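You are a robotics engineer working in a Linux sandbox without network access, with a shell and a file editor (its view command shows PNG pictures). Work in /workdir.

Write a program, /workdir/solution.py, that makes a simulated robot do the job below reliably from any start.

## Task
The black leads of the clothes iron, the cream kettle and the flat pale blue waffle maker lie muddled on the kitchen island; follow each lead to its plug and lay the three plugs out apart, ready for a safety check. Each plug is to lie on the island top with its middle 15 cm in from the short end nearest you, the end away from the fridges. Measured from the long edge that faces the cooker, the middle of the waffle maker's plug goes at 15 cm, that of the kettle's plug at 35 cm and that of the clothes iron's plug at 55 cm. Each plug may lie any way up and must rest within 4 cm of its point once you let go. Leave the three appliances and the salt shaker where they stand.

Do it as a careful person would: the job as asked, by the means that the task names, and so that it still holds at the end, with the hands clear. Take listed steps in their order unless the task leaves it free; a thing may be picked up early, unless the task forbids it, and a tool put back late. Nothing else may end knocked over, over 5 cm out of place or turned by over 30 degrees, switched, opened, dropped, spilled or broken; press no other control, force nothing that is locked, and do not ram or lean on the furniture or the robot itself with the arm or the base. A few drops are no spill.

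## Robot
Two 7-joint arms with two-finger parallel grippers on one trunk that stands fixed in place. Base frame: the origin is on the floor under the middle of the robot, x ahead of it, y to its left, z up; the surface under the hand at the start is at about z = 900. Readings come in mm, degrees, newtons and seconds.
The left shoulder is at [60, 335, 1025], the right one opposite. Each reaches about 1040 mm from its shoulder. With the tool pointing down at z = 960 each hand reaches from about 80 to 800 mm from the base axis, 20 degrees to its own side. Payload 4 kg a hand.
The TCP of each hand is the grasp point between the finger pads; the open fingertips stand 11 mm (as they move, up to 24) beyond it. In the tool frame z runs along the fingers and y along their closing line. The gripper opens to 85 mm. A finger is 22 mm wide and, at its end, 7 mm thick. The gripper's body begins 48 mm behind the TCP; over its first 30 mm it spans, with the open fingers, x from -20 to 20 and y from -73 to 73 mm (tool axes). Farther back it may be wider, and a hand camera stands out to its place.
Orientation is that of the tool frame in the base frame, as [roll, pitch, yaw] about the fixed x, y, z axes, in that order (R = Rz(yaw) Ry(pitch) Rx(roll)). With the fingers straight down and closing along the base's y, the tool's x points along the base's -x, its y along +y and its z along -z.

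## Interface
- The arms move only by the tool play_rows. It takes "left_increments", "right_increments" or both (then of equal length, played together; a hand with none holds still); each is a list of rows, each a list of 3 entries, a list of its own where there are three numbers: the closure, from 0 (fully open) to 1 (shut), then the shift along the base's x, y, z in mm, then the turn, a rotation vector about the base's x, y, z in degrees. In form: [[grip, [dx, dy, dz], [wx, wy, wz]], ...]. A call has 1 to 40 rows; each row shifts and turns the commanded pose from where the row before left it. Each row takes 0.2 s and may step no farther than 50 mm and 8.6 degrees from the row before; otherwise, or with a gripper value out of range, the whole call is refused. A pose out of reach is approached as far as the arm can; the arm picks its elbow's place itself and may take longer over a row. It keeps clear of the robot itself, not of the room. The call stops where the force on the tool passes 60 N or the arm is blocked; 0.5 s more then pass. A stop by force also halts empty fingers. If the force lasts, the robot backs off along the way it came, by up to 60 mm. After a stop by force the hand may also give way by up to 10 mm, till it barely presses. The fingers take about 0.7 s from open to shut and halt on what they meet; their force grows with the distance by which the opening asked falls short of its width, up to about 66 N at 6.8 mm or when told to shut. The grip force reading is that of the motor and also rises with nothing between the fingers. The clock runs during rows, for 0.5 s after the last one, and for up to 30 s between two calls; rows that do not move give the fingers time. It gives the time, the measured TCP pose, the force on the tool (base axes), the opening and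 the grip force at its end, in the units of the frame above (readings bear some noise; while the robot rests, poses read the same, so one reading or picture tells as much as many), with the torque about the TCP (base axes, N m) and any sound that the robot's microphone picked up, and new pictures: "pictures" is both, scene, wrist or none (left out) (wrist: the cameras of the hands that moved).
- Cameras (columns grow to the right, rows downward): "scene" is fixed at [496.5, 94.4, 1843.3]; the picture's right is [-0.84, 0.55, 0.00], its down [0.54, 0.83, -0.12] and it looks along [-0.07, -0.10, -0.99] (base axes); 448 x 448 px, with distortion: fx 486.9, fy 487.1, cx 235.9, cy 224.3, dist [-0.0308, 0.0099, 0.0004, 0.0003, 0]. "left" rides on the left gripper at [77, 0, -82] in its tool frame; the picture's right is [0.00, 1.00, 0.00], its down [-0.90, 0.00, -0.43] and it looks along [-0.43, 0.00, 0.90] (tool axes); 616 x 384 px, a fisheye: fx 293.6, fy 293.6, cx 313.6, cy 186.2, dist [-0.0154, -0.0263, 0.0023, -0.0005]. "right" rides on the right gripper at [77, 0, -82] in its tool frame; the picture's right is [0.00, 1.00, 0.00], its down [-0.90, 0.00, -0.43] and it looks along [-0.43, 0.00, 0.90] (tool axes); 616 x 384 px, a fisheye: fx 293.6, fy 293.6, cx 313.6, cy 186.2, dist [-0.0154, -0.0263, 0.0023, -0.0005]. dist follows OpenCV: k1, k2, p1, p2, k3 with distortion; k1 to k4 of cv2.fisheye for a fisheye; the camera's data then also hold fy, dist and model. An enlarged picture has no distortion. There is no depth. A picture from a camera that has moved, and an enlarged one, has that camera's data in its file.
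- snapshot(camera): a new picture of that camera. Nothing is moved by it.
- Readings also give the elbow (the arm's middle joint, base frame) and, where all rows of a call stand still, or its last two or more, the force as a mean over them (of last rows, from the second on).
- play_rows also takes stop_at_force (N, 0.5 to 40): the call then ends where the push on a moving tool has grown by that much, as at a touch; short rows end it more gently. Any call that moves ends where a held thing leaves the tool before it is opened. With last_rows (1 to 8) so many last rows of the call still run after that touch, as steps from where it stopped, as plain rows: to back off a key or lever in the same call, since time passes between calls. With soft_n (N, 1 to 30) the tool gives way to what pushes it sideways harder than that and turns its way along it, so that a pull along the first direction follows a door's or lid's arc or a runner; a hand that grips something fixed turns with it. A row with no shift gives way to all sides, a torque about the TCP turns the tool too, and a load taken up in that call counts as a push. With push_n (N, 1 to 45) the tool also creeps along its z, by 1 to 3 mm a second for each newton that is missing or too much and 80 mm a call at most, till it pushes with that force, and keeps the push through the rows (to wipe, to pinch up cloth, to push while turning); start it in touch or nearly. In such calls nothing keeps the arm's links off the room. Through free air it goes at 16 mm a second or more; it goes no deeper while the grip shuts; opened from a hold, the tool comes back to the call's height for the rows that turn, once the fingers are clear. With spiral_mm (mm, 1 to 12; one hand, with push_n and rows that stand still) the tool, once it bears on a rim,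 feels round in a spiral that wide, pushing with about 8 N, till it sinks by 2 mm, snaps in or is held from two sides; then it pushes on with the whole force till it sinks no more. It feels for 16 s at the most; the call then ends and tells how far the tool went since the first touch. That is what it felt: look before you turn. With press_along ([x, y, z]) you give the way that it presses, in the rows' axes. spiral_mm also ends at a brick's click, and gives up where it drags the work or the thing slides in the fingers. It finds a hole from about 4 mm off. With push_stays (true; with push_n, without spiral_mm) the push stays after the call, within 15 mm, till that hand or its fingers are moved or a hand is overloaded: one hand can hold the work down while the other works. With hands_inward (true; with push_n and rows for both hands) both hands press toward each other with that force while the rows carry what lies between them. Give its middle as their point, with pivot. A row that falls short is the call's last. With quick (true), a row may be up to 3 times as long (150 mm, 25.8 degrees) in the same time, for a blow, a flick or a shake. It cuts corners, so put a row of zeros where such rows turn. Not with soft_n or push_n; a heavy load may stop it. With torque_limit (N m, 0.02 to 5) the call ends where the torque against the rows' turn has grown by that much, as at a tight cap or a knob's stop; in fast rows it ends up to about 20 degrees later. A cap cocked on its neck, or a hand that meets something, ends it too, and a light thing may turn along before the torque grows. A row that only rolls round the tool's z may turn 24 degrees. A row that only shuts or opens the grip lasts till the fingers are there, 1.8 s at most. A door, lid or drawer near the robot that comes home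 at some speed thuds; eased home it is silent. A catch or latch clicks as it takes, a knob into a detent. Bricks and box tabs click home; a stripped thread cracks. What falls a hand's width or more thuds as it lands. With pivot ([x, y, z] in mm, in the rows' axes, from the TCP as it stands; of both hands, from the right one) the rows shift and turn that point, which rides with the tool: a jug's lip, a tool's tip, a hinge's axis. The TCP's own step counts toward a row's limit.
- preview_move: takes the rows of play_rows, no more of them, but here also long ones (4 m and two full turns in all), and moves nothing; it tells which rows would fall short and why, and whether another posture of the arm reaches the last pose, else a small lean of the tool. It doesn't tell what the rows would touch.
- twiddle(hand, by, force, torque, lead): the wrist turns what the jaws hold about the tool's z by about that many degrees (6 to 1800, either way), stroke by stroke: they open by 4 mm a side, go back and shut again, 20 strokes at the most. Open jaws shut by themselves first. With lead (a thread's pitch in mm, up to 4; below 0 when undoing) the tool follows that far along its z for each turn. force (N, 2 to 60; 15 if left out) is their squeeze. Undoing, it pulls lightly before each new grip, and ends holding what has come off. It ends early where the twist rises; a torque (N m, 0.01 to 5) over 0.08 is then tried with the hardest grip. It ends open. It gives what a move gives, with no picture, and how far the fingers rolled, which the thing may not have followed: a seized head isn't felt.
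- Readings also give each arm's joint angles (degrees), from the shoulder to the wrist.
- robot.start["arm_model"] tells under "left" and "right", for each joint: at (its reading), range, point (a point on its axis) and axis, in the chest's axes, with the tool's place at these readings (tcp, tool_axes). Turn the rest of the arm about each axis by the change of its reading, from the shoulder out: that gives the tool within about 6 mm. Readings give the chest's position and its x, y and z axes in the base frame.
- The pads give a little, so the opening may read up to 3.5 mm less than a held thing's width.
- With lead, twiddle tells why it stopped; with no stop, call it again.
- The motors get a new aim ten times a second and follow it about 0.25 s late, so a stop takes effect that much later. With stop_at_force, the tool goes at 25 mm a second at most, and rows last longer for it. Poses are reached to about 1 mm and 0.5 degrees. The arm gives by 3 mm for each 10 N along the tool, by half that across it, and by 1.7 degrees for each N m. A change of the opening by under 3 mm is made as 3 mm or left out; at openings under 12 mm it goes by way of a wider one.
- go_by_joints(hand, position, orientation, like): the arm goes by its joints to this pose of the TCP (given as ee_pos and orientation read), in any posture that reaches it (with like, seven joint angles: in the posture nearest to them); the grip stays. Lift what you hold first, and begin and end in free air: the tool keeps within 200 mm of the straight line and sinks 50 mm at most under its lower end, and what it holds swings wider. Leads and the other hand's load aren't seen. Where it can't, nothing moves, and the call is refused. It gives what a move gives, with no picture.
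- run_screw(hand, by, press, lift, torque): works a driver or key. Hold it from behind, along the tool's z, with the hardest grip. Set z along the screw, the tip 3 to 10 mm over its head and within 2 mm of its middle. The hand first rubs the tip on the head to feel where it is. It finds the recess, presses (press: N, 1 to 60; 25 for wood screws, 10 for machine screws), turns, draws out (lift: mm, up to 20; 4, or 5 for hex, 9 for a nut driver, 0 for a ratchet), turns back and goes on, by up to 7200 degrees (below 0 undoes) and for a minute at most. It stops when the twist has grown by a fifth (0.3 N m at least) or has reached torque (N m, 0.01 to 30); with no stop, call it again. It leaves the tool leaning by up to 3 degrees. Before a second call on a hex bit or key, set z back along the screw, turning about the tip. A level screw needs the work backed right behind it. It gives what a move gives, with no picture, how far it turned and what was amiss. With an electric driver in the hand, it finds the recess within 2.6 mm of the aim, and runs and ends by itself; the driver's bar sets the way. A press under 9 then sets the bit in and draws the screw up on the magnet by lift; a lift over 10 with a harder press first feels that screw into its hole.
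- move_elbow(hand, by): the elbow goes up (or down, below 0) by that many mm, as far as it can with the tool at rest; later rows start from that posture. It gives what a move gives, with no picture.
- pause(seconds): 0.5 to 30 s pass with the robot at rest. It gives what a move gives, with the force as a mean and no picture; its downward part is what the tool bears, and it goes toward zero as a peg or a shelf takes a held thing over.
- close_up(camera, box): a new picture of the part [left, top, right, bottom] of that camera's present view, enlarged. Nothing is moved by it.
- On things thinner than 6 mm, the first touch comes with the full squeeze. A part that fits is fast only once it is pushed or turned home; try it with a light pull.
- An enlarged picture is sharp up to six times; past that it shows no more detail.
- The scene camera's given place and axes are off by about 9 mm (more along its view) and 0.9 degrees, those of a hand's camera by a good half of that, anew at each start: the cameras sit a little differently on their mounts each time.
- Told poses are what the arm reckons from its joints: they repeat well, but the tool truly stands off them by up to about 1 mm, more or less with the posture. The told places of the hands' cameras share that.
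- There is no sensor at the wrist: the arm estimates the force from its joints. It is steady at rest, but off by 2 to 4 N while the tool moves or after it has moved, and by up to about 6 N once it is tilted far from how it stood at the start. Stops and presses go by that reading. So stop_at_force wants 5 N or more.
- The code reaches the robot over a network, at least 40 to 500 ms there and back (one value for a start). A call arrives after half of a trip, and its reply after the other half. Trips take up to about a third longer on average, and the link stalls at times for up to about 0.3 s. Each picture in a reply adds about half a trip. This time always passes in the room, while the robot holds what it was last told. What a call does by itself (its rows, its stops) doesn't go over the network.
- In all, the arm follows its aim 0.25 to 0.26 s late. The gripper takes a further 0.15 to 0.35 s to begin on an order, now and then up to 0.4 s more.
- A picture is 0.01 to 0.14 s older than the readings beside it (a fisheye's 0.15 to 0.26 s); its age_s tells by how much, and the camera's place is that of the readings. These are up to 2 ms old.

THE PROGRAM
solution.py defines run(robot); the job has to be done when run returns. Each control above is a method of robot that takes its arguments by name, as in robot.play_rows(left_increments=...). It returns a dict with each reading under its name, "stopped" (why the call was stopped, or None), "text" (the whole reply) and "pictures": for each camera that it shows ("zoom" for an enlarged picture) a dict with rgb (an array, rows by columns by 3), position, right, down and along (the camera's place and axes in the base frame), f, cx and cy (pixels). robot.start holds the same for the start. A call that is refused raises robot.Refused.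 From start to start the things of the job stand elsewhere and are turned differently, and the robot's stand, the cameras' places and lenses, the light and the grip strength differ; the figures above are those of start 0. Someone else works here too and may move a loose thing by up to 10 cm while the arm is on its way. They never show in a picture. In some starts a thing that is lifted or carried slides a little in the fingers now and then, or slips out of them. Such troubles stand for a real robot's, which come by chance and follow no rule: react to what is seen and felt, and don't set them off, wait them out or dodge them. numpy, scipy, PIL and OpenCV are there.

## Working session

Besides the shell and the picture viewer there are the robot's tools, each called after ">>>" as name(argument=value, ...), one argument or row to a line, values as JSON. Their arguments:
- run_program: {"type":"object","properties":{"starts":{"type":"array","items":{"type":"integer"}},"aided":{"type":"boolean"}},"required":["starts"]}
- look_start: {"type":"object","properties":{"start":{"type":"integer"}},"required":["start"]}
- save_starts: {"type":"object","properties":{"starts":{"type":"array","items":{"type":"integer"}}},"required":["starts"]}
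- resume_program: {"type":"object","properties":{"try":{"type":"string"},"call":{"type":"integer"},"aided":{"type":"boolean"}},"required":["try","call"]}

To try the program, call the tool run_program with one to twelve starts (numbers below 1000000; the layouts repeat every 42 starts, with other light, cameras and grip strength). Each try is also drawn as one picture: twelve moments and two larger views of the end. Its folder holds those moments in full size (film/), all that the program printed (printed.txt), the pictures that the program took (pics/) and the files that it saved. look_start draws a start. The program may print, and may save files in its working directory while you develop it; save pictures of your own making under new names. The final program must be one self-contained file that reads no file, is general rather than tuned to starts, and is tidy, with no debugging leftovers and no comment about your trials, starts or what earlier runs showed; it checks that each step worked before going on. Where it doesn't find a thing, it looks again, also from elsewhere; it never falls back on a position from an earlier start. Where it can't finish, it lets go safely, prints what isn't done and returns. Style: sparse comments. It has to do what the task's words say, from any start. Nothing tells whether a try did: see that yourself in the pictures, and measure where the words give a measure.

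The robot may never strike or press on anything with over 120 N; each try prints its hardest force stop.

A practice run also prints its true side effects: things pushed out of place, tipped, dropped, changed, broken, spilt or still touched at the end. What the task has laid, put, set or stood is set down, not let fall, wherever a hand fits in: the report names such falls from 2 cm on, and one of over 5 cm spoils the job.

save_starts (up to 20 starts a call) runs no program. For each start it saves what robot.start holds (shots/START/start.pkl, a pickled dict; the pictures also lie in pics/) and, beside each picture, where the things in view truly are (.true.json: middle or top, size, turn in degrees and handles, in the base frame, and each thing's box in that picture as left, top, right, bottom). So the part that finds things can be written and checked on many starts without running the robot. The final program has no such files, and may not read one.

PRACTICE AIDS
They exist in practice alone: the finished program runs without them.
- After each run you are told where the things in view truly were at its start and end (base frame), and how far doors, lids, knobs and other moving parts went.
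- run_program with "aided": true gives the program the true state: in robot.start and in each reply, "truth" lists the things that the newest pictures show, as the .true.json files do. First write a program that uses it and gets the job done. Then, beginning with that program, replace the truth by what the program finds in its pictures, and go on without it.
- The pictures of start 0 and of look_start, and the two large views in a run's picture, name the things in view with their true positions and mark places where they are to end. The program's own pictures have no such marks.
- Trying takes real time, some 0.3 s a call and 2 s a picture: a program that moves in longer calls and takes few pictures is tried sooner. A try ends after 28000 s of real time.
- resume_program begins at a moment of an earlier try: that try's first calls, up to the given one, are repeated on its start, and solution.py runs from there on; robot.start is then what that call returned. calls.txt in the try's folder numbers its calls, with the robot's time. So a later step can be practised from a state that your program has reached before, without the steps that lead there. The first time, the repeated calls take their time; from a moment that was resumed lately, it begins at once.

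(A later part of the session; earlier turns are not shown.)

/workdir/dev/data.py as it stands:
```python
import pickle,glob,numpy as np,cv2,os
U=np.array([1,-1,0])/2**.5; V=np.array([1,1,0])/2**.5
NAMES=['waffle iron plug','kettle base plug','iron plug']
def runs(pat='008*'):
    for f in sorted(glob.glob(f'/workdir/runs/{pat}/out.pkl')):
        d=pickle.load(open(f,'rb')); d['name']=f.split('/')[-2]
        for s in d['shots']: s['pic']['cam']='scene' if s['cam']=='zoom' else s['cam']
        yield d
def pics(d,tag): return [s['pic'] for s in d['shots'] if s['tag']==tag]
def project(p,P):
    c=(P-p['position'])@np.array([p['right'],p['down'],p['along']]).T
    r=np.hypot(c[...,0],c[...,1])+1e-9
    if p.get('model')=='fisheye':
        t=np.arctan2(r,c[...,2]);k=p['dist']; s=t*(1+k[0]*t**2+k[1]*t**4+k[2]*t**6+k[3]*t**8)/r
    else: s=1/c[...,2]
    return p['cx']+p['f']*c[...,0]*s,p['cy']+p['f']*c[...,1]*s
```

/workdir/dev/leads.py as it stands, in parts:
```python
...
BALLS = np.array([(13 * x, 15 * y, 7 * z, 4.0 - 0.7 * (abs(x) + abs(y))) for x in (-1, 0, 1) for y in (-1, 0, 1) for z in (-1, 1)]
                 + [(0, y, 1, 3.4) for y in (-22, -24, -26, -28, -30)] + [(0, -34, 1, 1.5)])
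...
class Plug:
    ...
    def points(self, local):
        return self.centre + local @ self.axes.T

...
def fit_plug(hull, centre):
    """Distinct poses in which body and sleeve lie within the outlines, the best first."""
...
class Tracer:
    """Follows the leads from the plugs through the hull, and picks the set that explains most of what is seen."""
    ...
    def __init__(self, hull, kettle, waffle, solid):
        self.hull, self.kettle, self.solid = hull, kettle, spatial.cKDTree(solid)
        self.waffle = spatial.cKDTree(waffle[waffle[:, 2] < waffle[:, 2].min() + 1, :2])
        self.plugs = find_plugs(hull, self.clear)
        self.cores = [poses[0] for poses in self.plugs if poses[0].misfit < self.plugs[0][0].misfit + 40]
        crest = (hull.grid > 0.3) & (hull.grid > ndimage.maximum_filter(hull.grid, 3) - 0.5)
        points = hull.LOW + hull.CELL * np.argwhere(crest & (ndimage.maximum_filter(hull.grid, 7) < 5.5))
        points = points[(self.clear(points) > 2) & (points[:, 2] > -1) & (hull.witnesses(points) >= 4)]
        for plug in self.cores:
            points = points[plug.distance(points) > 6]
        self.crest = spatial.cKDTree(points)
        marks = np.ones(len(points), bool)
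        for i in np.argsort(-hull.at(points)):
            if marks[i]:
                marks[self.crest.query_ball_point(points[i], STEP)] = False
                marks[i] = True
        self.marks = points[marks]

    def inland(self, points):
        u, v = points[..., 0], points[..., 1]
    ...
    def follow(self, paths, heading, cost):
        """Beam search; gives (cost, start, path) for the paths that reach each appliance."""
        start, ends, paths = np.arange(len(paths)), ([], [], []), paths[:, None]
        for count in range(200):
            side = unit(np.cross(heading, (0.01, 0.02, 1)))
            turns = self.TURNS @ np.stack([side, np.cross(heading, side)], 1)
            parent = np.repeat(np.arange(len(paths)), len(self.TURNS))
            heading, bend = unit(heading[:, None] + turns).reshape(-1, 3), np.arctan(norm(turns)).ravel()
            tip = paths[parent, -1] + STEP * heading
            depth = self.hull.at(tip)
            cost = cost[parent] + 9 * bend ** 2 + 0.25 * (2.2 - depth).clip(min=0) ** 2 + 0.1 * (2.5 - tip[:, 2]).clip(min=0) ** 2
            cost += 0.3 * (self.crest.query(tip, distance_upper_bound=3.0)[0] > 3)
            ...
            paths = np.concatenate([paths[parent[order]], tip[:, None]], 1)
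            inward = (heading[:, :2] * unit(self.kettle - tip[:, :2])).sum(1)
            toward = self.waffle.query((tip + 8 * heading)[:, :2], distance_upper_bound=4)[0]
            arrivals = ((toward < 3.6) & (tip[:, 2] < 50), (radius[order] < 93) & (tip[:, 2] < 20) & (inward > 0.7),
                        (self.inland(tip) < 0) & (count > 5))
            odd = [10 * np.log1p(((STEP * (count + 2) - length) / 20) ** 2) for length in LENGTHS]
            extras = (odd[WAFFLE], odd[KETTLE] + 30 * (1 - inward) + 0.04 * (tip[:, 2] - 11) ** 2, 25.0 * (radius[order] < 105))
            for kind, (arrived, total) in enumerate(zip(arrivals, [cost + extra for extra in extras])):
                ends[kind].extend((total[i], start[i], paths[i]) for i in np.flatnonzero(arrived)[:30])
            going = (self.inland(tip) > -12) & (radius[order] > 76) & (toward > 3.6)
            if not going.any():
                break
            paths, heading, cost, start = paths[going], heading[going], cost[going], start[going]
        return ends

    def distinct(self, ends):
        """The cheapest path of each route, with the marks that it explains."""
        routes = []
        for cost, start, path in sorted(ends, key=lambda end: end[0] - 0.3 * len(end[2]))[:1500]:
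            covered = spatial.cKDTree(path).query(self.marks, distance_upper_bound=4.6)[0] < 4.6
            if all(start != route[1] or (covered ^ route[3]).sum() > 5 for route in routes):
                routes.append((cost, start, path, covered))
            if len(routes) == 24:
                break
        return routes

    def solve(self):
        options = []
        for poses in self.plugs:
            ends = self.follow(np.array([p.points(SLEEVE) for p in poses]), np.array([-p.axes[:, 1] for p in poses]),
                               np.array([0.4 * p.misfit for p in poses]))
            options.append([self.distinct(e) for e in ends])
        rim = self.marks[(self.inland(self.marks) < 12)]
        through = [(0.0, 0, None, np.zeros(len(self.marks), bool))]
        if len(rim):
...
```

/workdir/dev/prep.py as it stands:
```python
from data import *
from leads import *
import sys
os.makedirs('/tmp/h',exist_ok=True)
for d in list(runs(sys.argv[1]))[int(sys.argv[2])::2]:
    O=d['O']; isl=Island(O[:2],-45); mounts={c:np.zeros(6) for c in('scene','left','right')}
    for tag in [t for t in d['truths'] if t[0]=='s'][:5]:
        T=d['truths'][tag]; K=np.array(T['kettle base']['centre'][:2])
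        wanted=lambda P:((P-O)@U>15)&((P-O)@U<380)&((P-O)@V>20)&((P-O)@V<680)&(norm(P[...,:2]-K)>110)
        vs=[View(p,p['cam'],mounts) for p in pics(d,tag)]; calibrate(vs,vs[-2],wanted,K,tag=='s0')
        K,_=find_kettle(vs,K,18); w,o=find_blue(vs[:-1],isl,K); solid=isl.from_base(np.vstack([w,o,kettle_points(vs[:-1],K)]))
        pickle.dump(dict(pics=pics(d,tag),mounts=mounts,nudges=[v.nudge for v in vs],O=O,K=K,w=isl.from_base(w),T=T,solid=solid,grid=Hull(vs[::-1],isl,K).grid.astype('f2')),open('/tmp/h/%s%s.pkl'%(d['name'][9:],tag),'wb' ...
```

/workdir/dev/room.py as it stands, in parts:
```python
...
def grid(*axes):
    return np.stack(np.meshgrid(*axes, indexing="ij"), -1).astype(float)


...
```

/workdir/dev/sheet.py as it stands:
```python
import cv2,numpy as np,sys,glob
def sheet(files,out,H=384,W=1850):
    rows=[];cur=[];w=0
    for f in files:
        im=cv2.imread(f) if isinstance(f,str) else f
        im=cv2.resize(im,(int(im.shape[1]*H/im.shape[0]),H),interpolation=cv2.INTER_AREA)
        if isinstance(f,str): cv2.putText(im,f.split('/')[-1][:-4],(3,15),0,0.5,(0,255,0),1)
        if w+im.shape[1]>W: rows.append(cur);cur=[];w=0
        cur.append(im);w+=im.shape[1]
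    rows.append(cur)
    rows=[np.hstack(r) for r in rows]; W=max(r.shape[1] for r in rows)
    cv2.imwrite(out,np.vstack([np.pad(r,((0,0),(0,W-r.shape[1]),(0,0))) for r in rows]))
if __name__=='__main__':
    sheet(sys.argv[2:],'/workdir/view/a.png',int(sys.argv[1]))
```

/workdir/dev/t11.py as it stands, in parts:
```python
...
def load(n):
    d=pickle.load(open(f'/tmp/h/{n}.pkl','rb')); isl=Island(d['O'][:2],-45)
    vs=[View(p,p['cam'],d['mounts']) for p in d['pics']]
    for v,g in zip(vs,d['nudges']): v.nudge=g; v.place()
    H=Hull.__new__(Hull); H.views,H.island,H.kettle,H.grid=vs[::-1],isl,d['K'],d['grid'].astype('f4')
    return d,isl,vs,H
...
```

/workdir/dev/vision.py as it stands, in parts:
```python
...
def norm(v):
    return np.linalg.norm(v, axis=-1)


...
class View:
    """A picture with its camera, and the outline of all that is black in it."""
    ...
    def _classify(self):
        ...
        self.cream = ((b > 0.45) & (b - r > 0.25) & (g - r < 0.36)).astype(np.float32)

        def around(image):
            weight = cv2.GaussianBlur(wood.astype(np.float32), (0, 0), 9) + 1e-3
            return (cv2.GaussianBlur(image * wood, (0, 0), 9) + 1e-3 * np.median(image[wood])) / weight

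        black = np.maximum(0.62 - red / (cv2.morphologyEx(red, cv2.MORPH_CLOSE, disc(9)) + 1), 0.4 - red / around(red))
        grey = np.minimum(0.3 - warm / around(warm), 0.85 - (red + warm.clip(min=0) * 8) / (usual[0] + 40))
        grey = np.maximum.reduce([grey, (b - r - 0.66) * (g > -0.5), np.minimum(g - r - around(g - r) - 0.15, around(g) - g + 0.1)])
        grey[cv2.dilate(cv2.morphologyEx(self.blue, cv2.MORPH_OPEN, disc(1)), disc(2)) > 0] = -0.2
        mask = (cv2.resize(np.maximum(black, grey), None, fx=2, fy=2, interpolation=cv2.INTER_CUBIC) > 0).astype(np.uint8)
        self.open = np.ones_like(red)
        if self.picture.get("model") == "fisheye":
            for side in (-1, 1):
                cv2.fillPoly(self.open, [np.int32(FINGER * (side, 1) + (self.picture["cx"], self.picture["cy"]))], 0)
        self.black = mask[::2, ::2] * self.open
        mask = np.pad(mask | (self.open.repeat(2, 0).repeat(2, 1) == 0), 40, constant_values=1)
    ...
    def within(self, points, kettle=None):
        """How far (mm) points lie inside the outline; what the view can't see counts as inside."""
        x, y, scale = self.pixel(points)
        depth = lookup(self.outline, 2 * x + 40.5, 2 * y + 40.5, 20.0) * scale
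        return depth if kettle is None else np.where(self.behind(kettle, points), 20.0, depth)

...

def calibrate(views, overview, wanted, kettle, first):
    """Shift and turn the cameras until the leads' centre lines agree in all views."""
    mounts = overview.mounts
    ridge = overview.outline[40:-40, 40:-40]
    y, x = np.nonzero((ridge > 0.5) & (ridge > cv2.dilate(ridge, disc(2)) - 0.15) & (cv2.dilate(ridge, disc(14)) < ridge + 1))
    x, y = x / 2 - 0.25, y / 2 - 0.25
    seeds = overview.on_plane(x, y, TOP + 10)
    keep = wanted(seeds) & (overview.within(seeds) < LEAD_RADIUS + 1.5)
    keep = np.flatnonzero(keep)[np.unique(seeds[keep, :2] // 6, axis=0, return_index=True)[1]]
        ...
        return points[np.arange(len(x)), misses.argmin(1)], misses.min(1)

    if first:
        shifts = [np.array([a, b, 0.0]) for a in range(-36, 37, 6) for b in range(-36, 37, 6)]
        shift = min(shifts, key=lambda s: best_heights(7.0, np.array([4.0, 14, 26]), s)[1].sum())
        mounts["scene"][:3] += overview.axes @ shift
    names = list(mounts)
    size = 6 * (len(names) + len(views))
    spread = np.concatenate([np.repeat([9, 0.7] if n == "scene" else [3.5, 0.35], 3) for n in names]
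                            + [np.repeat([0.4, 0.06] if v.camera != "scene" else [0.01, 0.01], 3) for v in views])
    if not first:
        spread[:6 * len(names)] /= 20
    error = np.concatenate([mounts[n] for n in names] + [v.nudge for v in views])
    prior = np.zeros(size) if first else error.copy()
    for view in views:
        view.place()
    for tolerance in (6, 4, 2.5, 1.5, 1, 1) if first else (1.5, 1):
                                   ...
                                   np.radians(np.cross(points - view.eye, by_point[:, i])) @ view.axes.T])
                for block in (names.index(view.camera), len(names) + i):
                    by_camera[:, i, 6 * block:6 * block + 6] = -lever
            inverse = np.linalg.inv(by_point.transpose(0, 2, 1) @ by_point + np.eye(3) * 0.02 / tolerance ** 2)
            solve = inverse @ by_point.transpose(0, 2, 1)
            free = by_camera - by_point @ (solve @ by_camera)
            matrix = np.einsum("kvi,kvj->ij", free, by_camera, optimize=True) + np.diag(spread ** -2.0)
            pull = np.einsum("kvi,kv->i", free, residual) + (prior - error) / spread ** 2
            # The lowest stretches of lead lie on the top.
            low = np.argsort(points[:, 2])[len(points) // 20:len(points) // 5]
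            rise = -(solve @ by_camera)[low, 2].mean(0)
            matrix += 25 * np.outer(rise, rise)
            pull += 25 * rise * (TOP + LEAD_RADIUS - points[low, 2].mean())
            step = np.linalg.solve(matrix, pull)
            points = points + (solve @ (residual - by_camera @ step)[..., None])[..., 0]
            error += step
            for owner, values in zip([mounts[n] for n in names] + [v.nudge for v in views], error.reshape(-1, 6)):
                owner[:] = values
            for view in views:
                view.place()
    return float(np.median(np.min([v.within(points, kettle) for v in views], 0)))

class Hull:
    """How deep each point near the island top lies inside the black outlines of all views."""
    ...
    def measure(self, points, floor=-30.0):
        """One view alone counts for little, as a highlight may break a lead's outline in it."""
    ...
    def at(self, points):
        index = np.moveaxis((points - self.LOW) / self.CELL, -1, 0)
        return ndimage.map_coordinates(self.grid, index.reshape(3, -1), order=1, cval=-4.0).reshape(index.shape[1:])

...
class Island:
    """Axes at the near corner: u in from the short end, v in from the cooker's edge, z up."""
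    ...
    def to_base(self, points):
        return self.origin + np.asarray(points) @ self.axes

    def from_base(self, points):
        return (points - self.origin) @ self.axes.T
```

View /workdir/view/a.png

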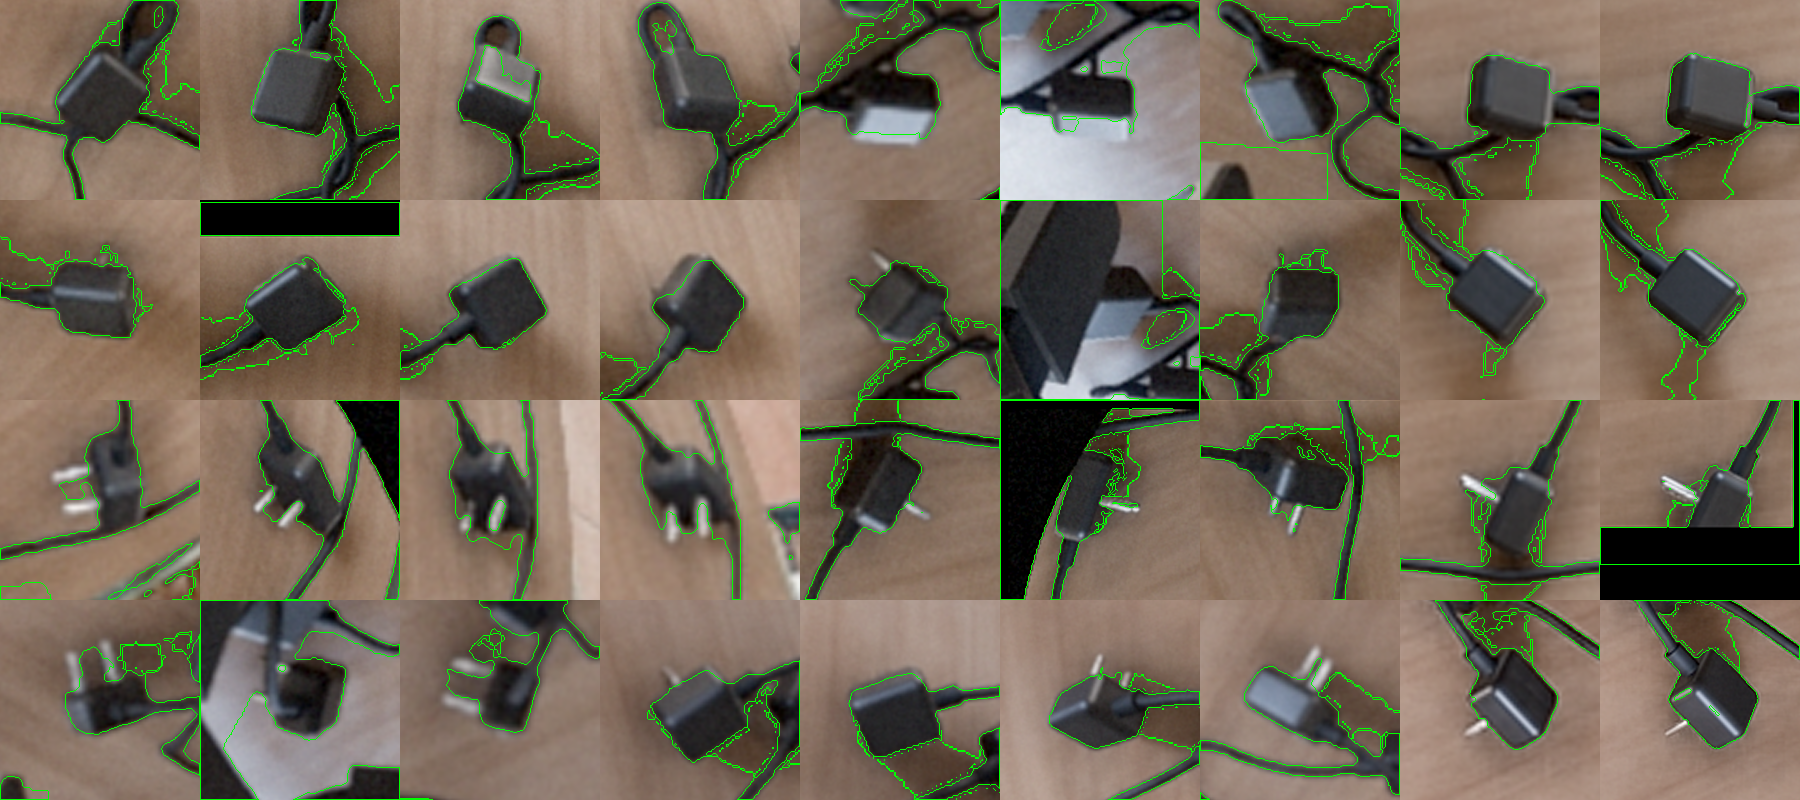

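```bash
cd /workdir/dev; python - <<'E'
s=open('vision.py').read()
s=s.replace("(b - r - 0.66) * (g > -0.5)","np.minimum(b - r - 0.66, g + 0.5)")
open('vision.py','w').write(s)
s=open('leads.py').read()
old=s[s.index("    def distinct(self"):s.index("    def solve")]
s=s.replace(old,'''    def distinct(self, ends):
        """The best paths along different routes, each with the marks that it explains."""
        if not ends:
            return []
        nearest = self.mark_tree.query(np.vstack([end[2] for end in ends]), k=4, distance_upper_bound=4.6)[1]
        covered = np.zeros((len(ends), len(self.marks) + 1), bool)
        covered[np.repeat(np.arange(len(ends)), [len(end[2]) for end in ends])[:, None], nearest] = True
        covered, (cost, start) = covered[:, :-1], np.array([end[:2] for end in ends]).T
        routes = []
        for worth, apart in ((0.3, 5), (1.2, 5), (0.3, 20), (1.2, 20)):
            score = cost - worth * covered.sum(1)
            for _ in range(7):
                best = score.argmin()
                routes.append(best)
                score[(start == start[best]) & ((covered ^ covered[best]).sum(1) <= apart)] = np.inf
        return [(*ends[i], covered[i]) for i in set(routes)]

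''').replace("        self.marks = points[marks]\n","        self.marks = points[marks]\n        self.mark_tree = spatial.cKDTree(self.marks)\n").replace("np.flatnonzero(arrived)[:30]","np.flatnonzero(arrived)[:12]")
open('leads.py','w').write(s)
E
export OMP_NUM_THREADS=1 OPENBLAS_NUM_THREADS=1; (python prep.py '008*' 0 & python prep.py '008*' 1; wait); python t11.py 4s0 4s1 23s0 29s0 29s1 29s3 29s4 38s0 38s4
```

```text
4s0 7s [6, 13, 14] [7, 11] |m13 e2 y0 t0/2 L430 |m14 e2 y3 t5/1 L325 |m6 e2 y0 t1/4 L300  WK[30, 16] WI[1, 0] KI[-30, -17]
4s1 6s [5, 10, 22] [52, 70] |m5 e362 y155 t3/17 L855 |m22 e1 y0 t4/1 L330 |m28 e359 y-52 t69/4 L745  WW[-8, 0, 0, 0, 0, 1, 1, 1, 1] WK[27, 6] KI[-4, -34]
23s0 7s [8, 10, 11] [82] |m10 e4 y0 t8/8 L435 |m8 e3 y1 t7/6 L325 |m11 e2 y0 t3/1 L755 
29s0 7s [5, 7, 23] [37, 215] |m7 e0 y0 t7/5 L435 |m23 e2 y1 t7/9 L320 |m5 e0 y0 t2/3 L390  WK[13, -9]
29s1 5s [7, 26, 31, 31] [50] |m31 e9 y-10 t89/29 L440 |m31 e5 y6 t36/30 L320 |m7 e0 y-1 t1/3 L390  WK[-2, 4]
29s3 6s [12, 12, 40] [31] |m12 e3 y-3 t52/35 L445 |m12 e3 y0 t16/15 L315 |m40 e11 y-7 t81/90 L185  WK[5, -8]
29s4 5s [34, 46, 106] [52] |m106 e4 y9 t43/28 L430 |m34 e3 y0 t21/16 L315 |m46 e11 y-29 t80/90 L185  WK[7, -2]
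38s0 5s [14, 16, 21] [39] |m16 e0 y0 t3/0 L430 |m14 e1 y0 t1/0 L320 |m21 e1 y0 t8/11 L275  WW[3, 5] WK[12]
38s4 5s [10, 17, 24] [27] |m17 e7 y2 t45/43 L440 |m10 e1 y0 t1/1 L320 |m24 e2 y1 t8/11 L190  WK[7]
```

View /workdir/view/a.png

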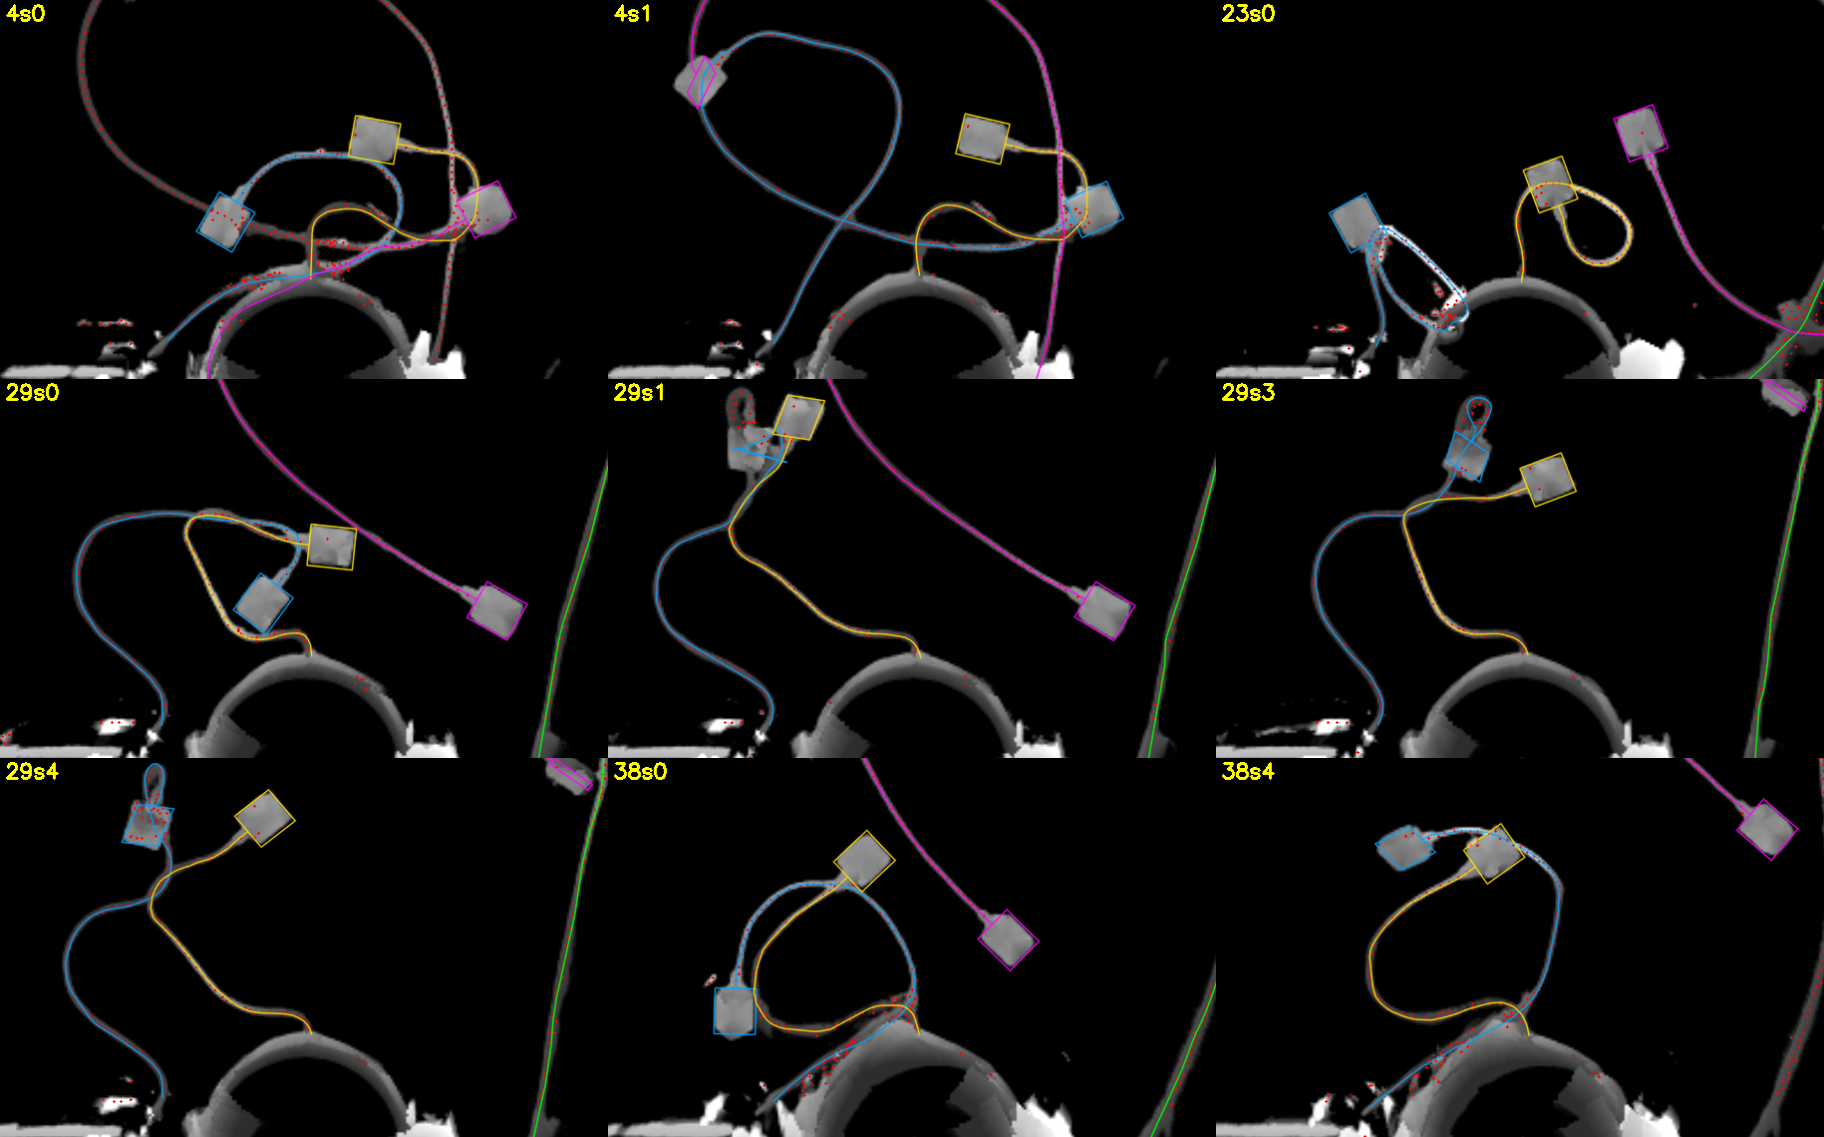

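```bash
cd /workdir/dev; sed -i 's/for count in range(200)/for count in range(280)/' leads.py; cat > t13.py <<'E'
from t11 import *
np.set_printoptions(linewidth=200,suppress=True,precision=1)
for n in sys.argv[1:]:
    d,isl,vs,H=load(n); tr=Tracer(H,isl.from_base(np.r_[d['K'],0])[:2],d['w'],d['solid']); res=tr.solve()
    print(n,*d['mounts'].values())
    for p in res[0][1]:
        print('  plug',np.array([np.sqrt((((BALLS[:,3]+.6-v.within(isl.to_base(p.points(BALLS[:,:3])),d['K'])).clip(0))**2).mean()) for v in vs]),'lead',np.array([np.percentile(v.within(isl.to_base(p.lead),d['K']),25) for v in vs]))
    print('  nudge',np.array([norm(v.nudge[:3])+5*norm(v.nudge[3:]) for v in vs]))
E
python t13.py 29s0 29s4 24s0
```

```text
29s0 [  7.3  -0.3 -20.6   0.1  -0.2  -0.3] [-0.5  5.   6.7 -0.1  0.3  0.6] [ -4.8   3.6 -10.9  -0.2   0.4   0. ]
  plug [0.2 0.4 0.1 0.2 0.2 0.1 0.3 0.3 0.3] lead [2.5 2.5 2.3 2.5 2.4 2.8 2.7 2.8 2.8]
  plug [0.7 0.3 0.5 0.5 0.2 1.1 0.4 0.3 0.5] lead [2.5 2.3 2.2 2.2 2.4 2.3 2.3 2.3 2.4]
  plug [0.2 0.1 0.3 0.3 0.2 0.  0.1 0.3 0.1] lead [2.3 2.5 2.3 2.3 2.4 2.7 2.5 2.5 2.6]
  nudge [0.4 0.5 0.6 0.3 0.4 0.4 0.2 0.  0. ]
29s4 [  7.5  -0.3 -21.4   0.1  -0.2  -0.2] [-0.6  4.7  7.1 -0.1  0.3  0.6] [ -5.    3.4 -10.8  -0.2   0.4   0. ]
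  plug [0.8 0.7 2.8 0.8 0.9 0.6 0.7 0.3 1.3] lead [2.5 2.6 2.2 2.3 2.6 3.  2.7 2.9 2.6]
  plug [0.4 0.8 0.7 1.5 0.5 0.  0.6 0.4 0.5] lead [2.2 2.3 2.7 2.3 2.3 2.4 2.1 2.5 2.5]
  plug [0.  0.4 0.7 1.2 0.1 1.1 0.9 0.1 0.1] lead [2.4 3.3 2.2 2.3 2.5 2.3 2.4 2.6 2.8]
  nudge [0.5 0.4 0.7 0.7 0.7 0.9 0.4 0.  0. ]
24s0 [ 2.6  4.3 -4.9 -1.3 -0.4  0.7] [ 2.3 -2.8 10.2 -0.2 -0.3  0.7] [ 2.1 -4.1  5.5 -0.   0.3  0.1]
  plug [0.7 0.4 0.7 0.8 0.3 0.2 0.3 0.4 0.5] lead [1.9 2.2 2.4 2.4 2.3 2.1 2.  2.5 2.5]
  plug [0.6 0.3 0.6 0.4 0.2 0.5 0.3 0.1 0. ] lead [1.8 2.3 2.1 1.9 2.1 2.  2.  2.6 2.5]
  plug [0.5 0.3 0.4 0.2 0.2 0.2 0.3 0.  0.2] lead [2.  2.3 2.2 2.2 2.3 2.4 2.2 2.4 2.4]
  nudge [1.3 1.2 1.6 1.  0.6 0.8 0.9 0.  0. ]
```

```bash
cd /workdir/dev; cat > t14.py <<'E'
from t11 import *
from multiprocessing import Pool
def one(n):
    d,isl,vs,H=load(n); T=d['T']
    tr=Tracer(H,isl.from_base(np.r_[d['K'],0])[:2],d['w'],d['solid']); res=tr.solve(); msg=''
    if res:
        for p,nm in zip(res[0][1],NAMES):
            ax=isl.axes.T@p.axes; c=isl.to_base(p.points(np.array([0,0,-9.5])))-T[nm]['centre']
            msg+='|m%d e%d z%d y%d t%d L%d '%(p.misfit,norm(c[:2]),c[2],(np.degrees(np.arctan2(ax[1,0],ax[0,0]))-T[nm]['yaw']+180)%360-180,np.degrees(np.arccos(ax[2,2]))-T[nm]['tilt'],5*len(p.lead))
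    return '%s %d %s %s'%(n,len(tr.plugs),[int(r[0]-res[0][0]) for r in res[1:2]],msg)
names=sorted(os.path.basename(f)[:-4] for f in glob.glob('/tmp/h/%s.pkl'%sys.argv[1]))
with Pool(2) as p: print('\n'.join(p.map(one,names)))
E
export OMP_NUM_THREADS=1 OPENBLAS_NUM_THREADS=1; python t14.py '*s[013]'
```

```text
22s0 3 [] |m12 e1 z0 y1 t4 L430 |m8 e0 z1 y0 t1 L325 |m23 e0 z0 y0 t0 L325 
22s1 3 [] |m16 e0 z0 y0 t0 L430 |m12 e0 z1 y-1 t2 L320 |m24 e0 z0 y0 t1 L325 
22s3 3 [] |m6 e1 z0 y0 t1 L430 |m31 e1 z0 y0 t-2 L325 |m13 e1 z0 y0 t0 L315 
23s0 3 [82] |m10 e3 z-1 y0 t0 L435 |m8 e2 z0 y1 t1 L325 |m11 e2 z0 y0 t2 L755 
23s1 3 [118] |m9 e2 z0 y1 t2 L425 |m10 e2 z0 y1 t1 L320 |m12 e2 z0 y0 t2 L755 
23s3 3 [] 
24s0 3 [58] |m24 e1 z-5 y-1 t1 L425 |m10 e1 z-4 y0 t2 L320 |m8 e3 z-6 y-3 t3 L400 
24s1 3 [327] |m26 e2 z-6 y3 t12 L425 |m9 e2 z-7 y-2 t2 L320 |m12 e2 z-9 y-1 t6 L385 
24s3 3 [] |m52 e19 z-1 y178 t0 L435 |m20 e2 z-1 y0 t2 L315 |m15 e2 z-1 y-1 t-3 L260 
26s0 3 [57] |m18 e0 z0 y0 t2 L430 |m4 e0 z0 y0 t1 L320 |m8 e0 z0 y-1 t3 L245 
26s1 3 [13] |m15 e0 z0 y-1 t3 L430 |m3 e1 z0 y0 t-1 L320 |m9 e0 z0 y-2 t4 L245 
26s3 3 [70] |m12 e1 z0 y-2 t2 L430 |m17 e1 z1 y-1 t1 L325 |m26 e1 z-1 y-7 t-10 L190 
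29s0 3 [37] |m7 e1 z0 y0 t2 L435 |m23 e0 z0 y1 t-1 L320 |m5 e0 z0 y0 t0 L390 
29s1 4 [50] |m31 e14 z-2 y-10 t60 L440 |m31 e2 z0 y6 t6 L320 |m7 e0 z0 y-1 t-1 L390 
29s3 3 [31] |m12 e4 z-1 y-3 t17 L445 |m12 e0 z0 y0 t1 L315 |m40 e2 z-2 y-7 t-8 L185 
32s0 3 [55] |m6 e1 z0 y-1 t-1 L430 |m10 e2 z2 y-2 t5 L325 |m11 e0 z1 y1 t0 L600 
32s1 3 [55] |m14 e1 z0 y0 t7 L430 |m5 e1 z0 y-2 t0 L320 |m10 e0 z1 y0 t0 L600 
32s3 3 [25] |m15 e0 z0 y2 t3 L430 |m7 e1 z0 y-3 t2 L320 |m8 e0 z0 y0 t0 L600 
38s0 3 [39] |m16 e0 z1 y0 t3 L430 |m14 e1 z0 y0 t1 L320 |m21 e0 z0 y0 t-2 L275 
38s1 3 [56] |m21 e1 z-1 y1 t0 L430 |m13 e0 z1 y-1 t0 L315 |m19 e0 z0 y0 t0 L275 
38s3 3 [68] |m15 e1 z-1 y0 t-1 L430 |m13 e1 z0 y0 t2 L320 |m21 e1 z0 y1 t-3 L190 
4s0 3 [33] |m13 e2 z2 y0 t-1 L430 |m14 e2 z1 y3 t4 L325 |m6 e2 z1 y0 t-2 L1245 
4s1 3 [65] |m10 e1 z0 y0 t0 L430 |m22 e2 z1 y0 t3 L330 |m5 e2 z1 y-1 t0 L1200 
4s3 3 [7] |m9 e1 z0 y-3 t1 L430 |m19 e1 z1 y1 t2 L330 |m8 e2 z1 y0 t0 L1295 
```

```bash
cd /workdir/dev; cat > t15.py <<'E'
from data import *
import vision,leads,sys,re
from leads import *
from multiprocessing import Pool
src=open('vision.py').read()
def one(a):
    w,lo,hi,sp=a; ns={}
    exec(src.replace('25 * np.outer','%g * np.outer'%w).replace('25 * rise','%g * rise'%w).replace('len(points) // 20:len(points) // 5','len(points) // %d:len(points) // %d'%(lo,hi)).replace('np.repeat([9, 0.7] if n == "scene" else [3.5, 0.35], 3)','np.array([7,7,14,.7,.7,.7] if n == "scene" else [3.5,3.5,%g,.35,.35,.35])'%sp),ns)
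    out=[]
    for n in (4,22,23,24,26,29,32,38):
        d=pickle.load(open(f'/tmp/h/{n}s0.pkl','rb')); O,K,T=d['O'],d['K'],d['T']; isl=Island(O[:2],-45); m={c:np.zeros(6) for c in('scene','left','right')}
        wanted=lambda P:((P-O)@U>15)&((P-O)@U<380)&((P-O)@V>20)&((P-O)@V<680)&(norm(P[...,:2]-K)>110)
        vs=[View(p,p['cam'],m) for p in d['pics']]; q=ns['calibrate'](vs,vs[-2],wanted,K,True)
        H=Hull.__new__(Hull); H.views,H.island,H.kettle=vs[::-1],isl,K; H.at=H.measure; e=[]
        for nm in NAMES:
            c=isl.from_base(np.array(T[nm]['centre'])); G=c+grid(*[np.arange(-40,40,2.)]*3); H.grid=H.measure(G).clip(-4); H.LOW=G[0,0,0]; H.at=lambda p:Hull.at(H,p)
            p=fit_plug(H,c+[0,0,8])[0]; e.append(p.points(np.array([0,0,-9.5]))-c)
        out.append('%.2f %s'%(q,np.median(e,0).round().astype(int)))
    return str(a)+' '.join(out)
with Pool(2) as p: print('\n'.join(p.map(one,[(25,20,5,3.5),(0.01,20,5,6),(0.5,30,8,6),(3,40,12,6)])))
E
export OMP_NUM_THREADS=1 OPENBLAS_NUM_THREADS=1; python t15.py
```

```text
(25, 20, 5, 3.5)2.67 [-1  2  2] 2.64 [0 0 0] 2.64 [ 3 -1 -1] 2.11 [ 2  0 -5] 2.22 [0 0 1] 2.51 [ 1 -1  1] 2.51 [ 0 -1  1] 2.08 [0 0 0]
(0.01, 20, 5, 6)2.66 [0 2 0] 2.64 [0 0 0] 2.63 [ 2 -1 -2] 2.13 [0 0 0] 2.22 [0 0 0] 2.51 [ 1 -1 -1] 2.52 [ 0 -1  0] 2.08 [ 0  0 -1]
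(0.5, 30, 8, 6)2.66 [-1  2  0] 2.64 [0 0 0] 2.63 [ 3 -1 -1] 2.13 [ 1  0 -1] 2.23 [0 0 0] 2.52 [ 1 -1 -1] 2.51 [0 0 0] 2.09 [0 0 0]
(3, 40, 12, 6)2.66 [-1  2  1] 2.64 [0 0 1] 2.63 [ 2 -1 -1] 2.13 [ 1  0 -1] 2.22 [0 0 0] 2.50 [ 1 -1  0] 2.51 [ 0 -1  1] 2.08 [0 0 1]
```

```bash
cd /workdir; python - <<'E'
s=open('dev/vision.py').read()
a=s.index("            # The lowest stretches"); b=s.index("            step = np.linalg.solve(matrix, pull)")
s=s[:a]+s[b:]
s=s.replace('''np.concatenate([np.repeat([9, 0.7] if n == "scene" else [3.5, 0.35], 3) for n in names]''','''np.concatenate([np.array([3.5, 3.5, 6, 0.35, 0.35, 0.35]) * (2 if n == "scene" else 1) for n in names]''')
open('dev/vision.py','w').write(s)
E
grep -n -A9 "move kettle" runs/008_start23/log.txt | cut -c1-150 | head -12; head -5 runs/008_start23/calls.txt | cut -c1-200; cat runs/008_start23/printed.txt | tail -5 | cut -c1-400; grep -h "grip \|left the tool" runs/008*/log.txt | cut -c1-12 | sort | uniq -c; python - <<'E'
import sys; sys.path.insert(0,'dev')
from data import *
for d in runs('008_start23'):
    print([ (s['cam'][0],np.round(s['read'][s['cam']+'_force'],1).tolist()) for s in d['shots'] if s['cam'] in('left','right')][:22])
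    print(d['shots'][3]['read'].keys())
E
```

```text
22:move kettle base plug left cost 13 20 0 dy 12 [693.  21. 938. 154.  -9. -18.]
23-  hovr w( 247, 196, 19) y  30 t 27 k( 245, 360, 21) y  19 t  6 i( 154, 550, 21) y  -5 t  6 [108.  96.   5.] 119.2
24-  down w( 247, 196, 19) y  30 t 27 k( 239, 369, 19) y  10 t 31 i( 154, 550, 21) y  -5 t  6 [108.  92.   5.] 120.8
25-  grip 39.4 w( 247, 196, 19) y  30 t 27 k( 246, 363, 20) y  18 t 26 i( 154, 550, 21) y  -5 t  6 [108.  97.   5.] 126.7
26-   off left [ 0.  1. -5.  0.  1.  0.] [ 20.  32.  -7.  82.   5.  47. -14.] (np.float64(560.7040997489617), np.float64(47.251498958972256), np.float
27-  over w( 217, 157, 20) y  60 t 23 k( 149, 351, 47) y  30 t 27 i( 155, 551, 21) y  -5 t  6 [68.  2.  6.] 129.4
28-   stopped stopped in row 8 (left hand): the force on the tool changed by as much as was asked; the commanded pose now lies on the row's line, as f
29-  set  [-2.8, 3.1, 0.8] 945 w( 217, 157, 20) y  60 t 23 k( 147, 351, 25) y  30 t 27 i( 155, 551, 21) y  -5 t  6 [68.  3.  6.] 131.6
30-  free w( 217, 157, 20) y  60 t 23 k( 139, 361, 19) y  26 t 29 i( 155, 551, 21) y  -5 t  6 [68. 15.  6.] 135.6
31-  end  w( 217, 157, 20) y  60 t 23 k( 139, 361, 19) y  26 t 29 i( 155, 551, 21) y  -5 t  6 [68. 15.  6.] 161.9
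1 7.6 s play_rows
2 11.6 s play_rows
3 14.6 s play_rows
4 17.3 s play_rows
5 19.8 s play_rows
[40. 15.  6.] 7
      2    stopped s
      6   grip 35.9 
     30   grip 36.0 
      1   grip 36.6 
      1   grip 38.9 
      1   grip 39.1 
      1   grip 39.4 
      1   grip 41.8 
      1   grip 42.5 
      2   grip 42.8 
      1   grip 43.8 
      1   grip 44.8 
      1   grip 54.0 
[('r', [0.0, 0.0, 0.0]), ('l', [0.0, 0.0, 0.0]), ('r', [-1.5, -0.2, 0.4]), ('l', [0.5, 1.2, 0.0]), ('r', [-1.0, 0.8, 0.3]), ('r', [-0.1, 0.4, 0.2]), ('r', [-1.0, 1.3, 0.6]), ('r', [-0.4, 0.4, -1.1]), ('l', [0.7, -1.1, -0.4]), ('l', [0.0, -1.5, 1.7]), ('l', [0.1, -0.5, 0.9]), ('r', [-1.0, -0.1, 0.3]), ('r', [-1.0, 1.0, 0.6]), ('r', [-0.5, 0.4, 0.9]), ('r', [-0.8, -0.7, 0.1]), ('r', [-0.8, 0.0, -0.7]), ('l', [-0.2, 0.2, -0.2]), ('l', [1.0, -0.6, -0.7]), ('l', [1.9, -0.5, -0.5]), ('l', [0.5, -1.1, -1.0]), ('l', [0.5, -0.4, -1.1]), ('l', [0.3, -0.5, 0.1])]
dict_keys(['stopped', 'clock', 'left_ee_pos', 'left_orientation', 'left_force', 'left_mean force', 'left_ft_torque', 'left_opening', 'left_grip_force', 'left_joint angles', 'left_elbow', 'right_ee_pos', 'right_orientation', 'right_force', 'right_mean force', 'right_ft_torque', 'right_opening', 'right_grip_force', 'right_joint angles', 'right_elbow', "left joints allow a turn about the tool's z of", "right joints allow a turn about the tool's z of", 'chest position', 'chest axes', 'truth'])
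```

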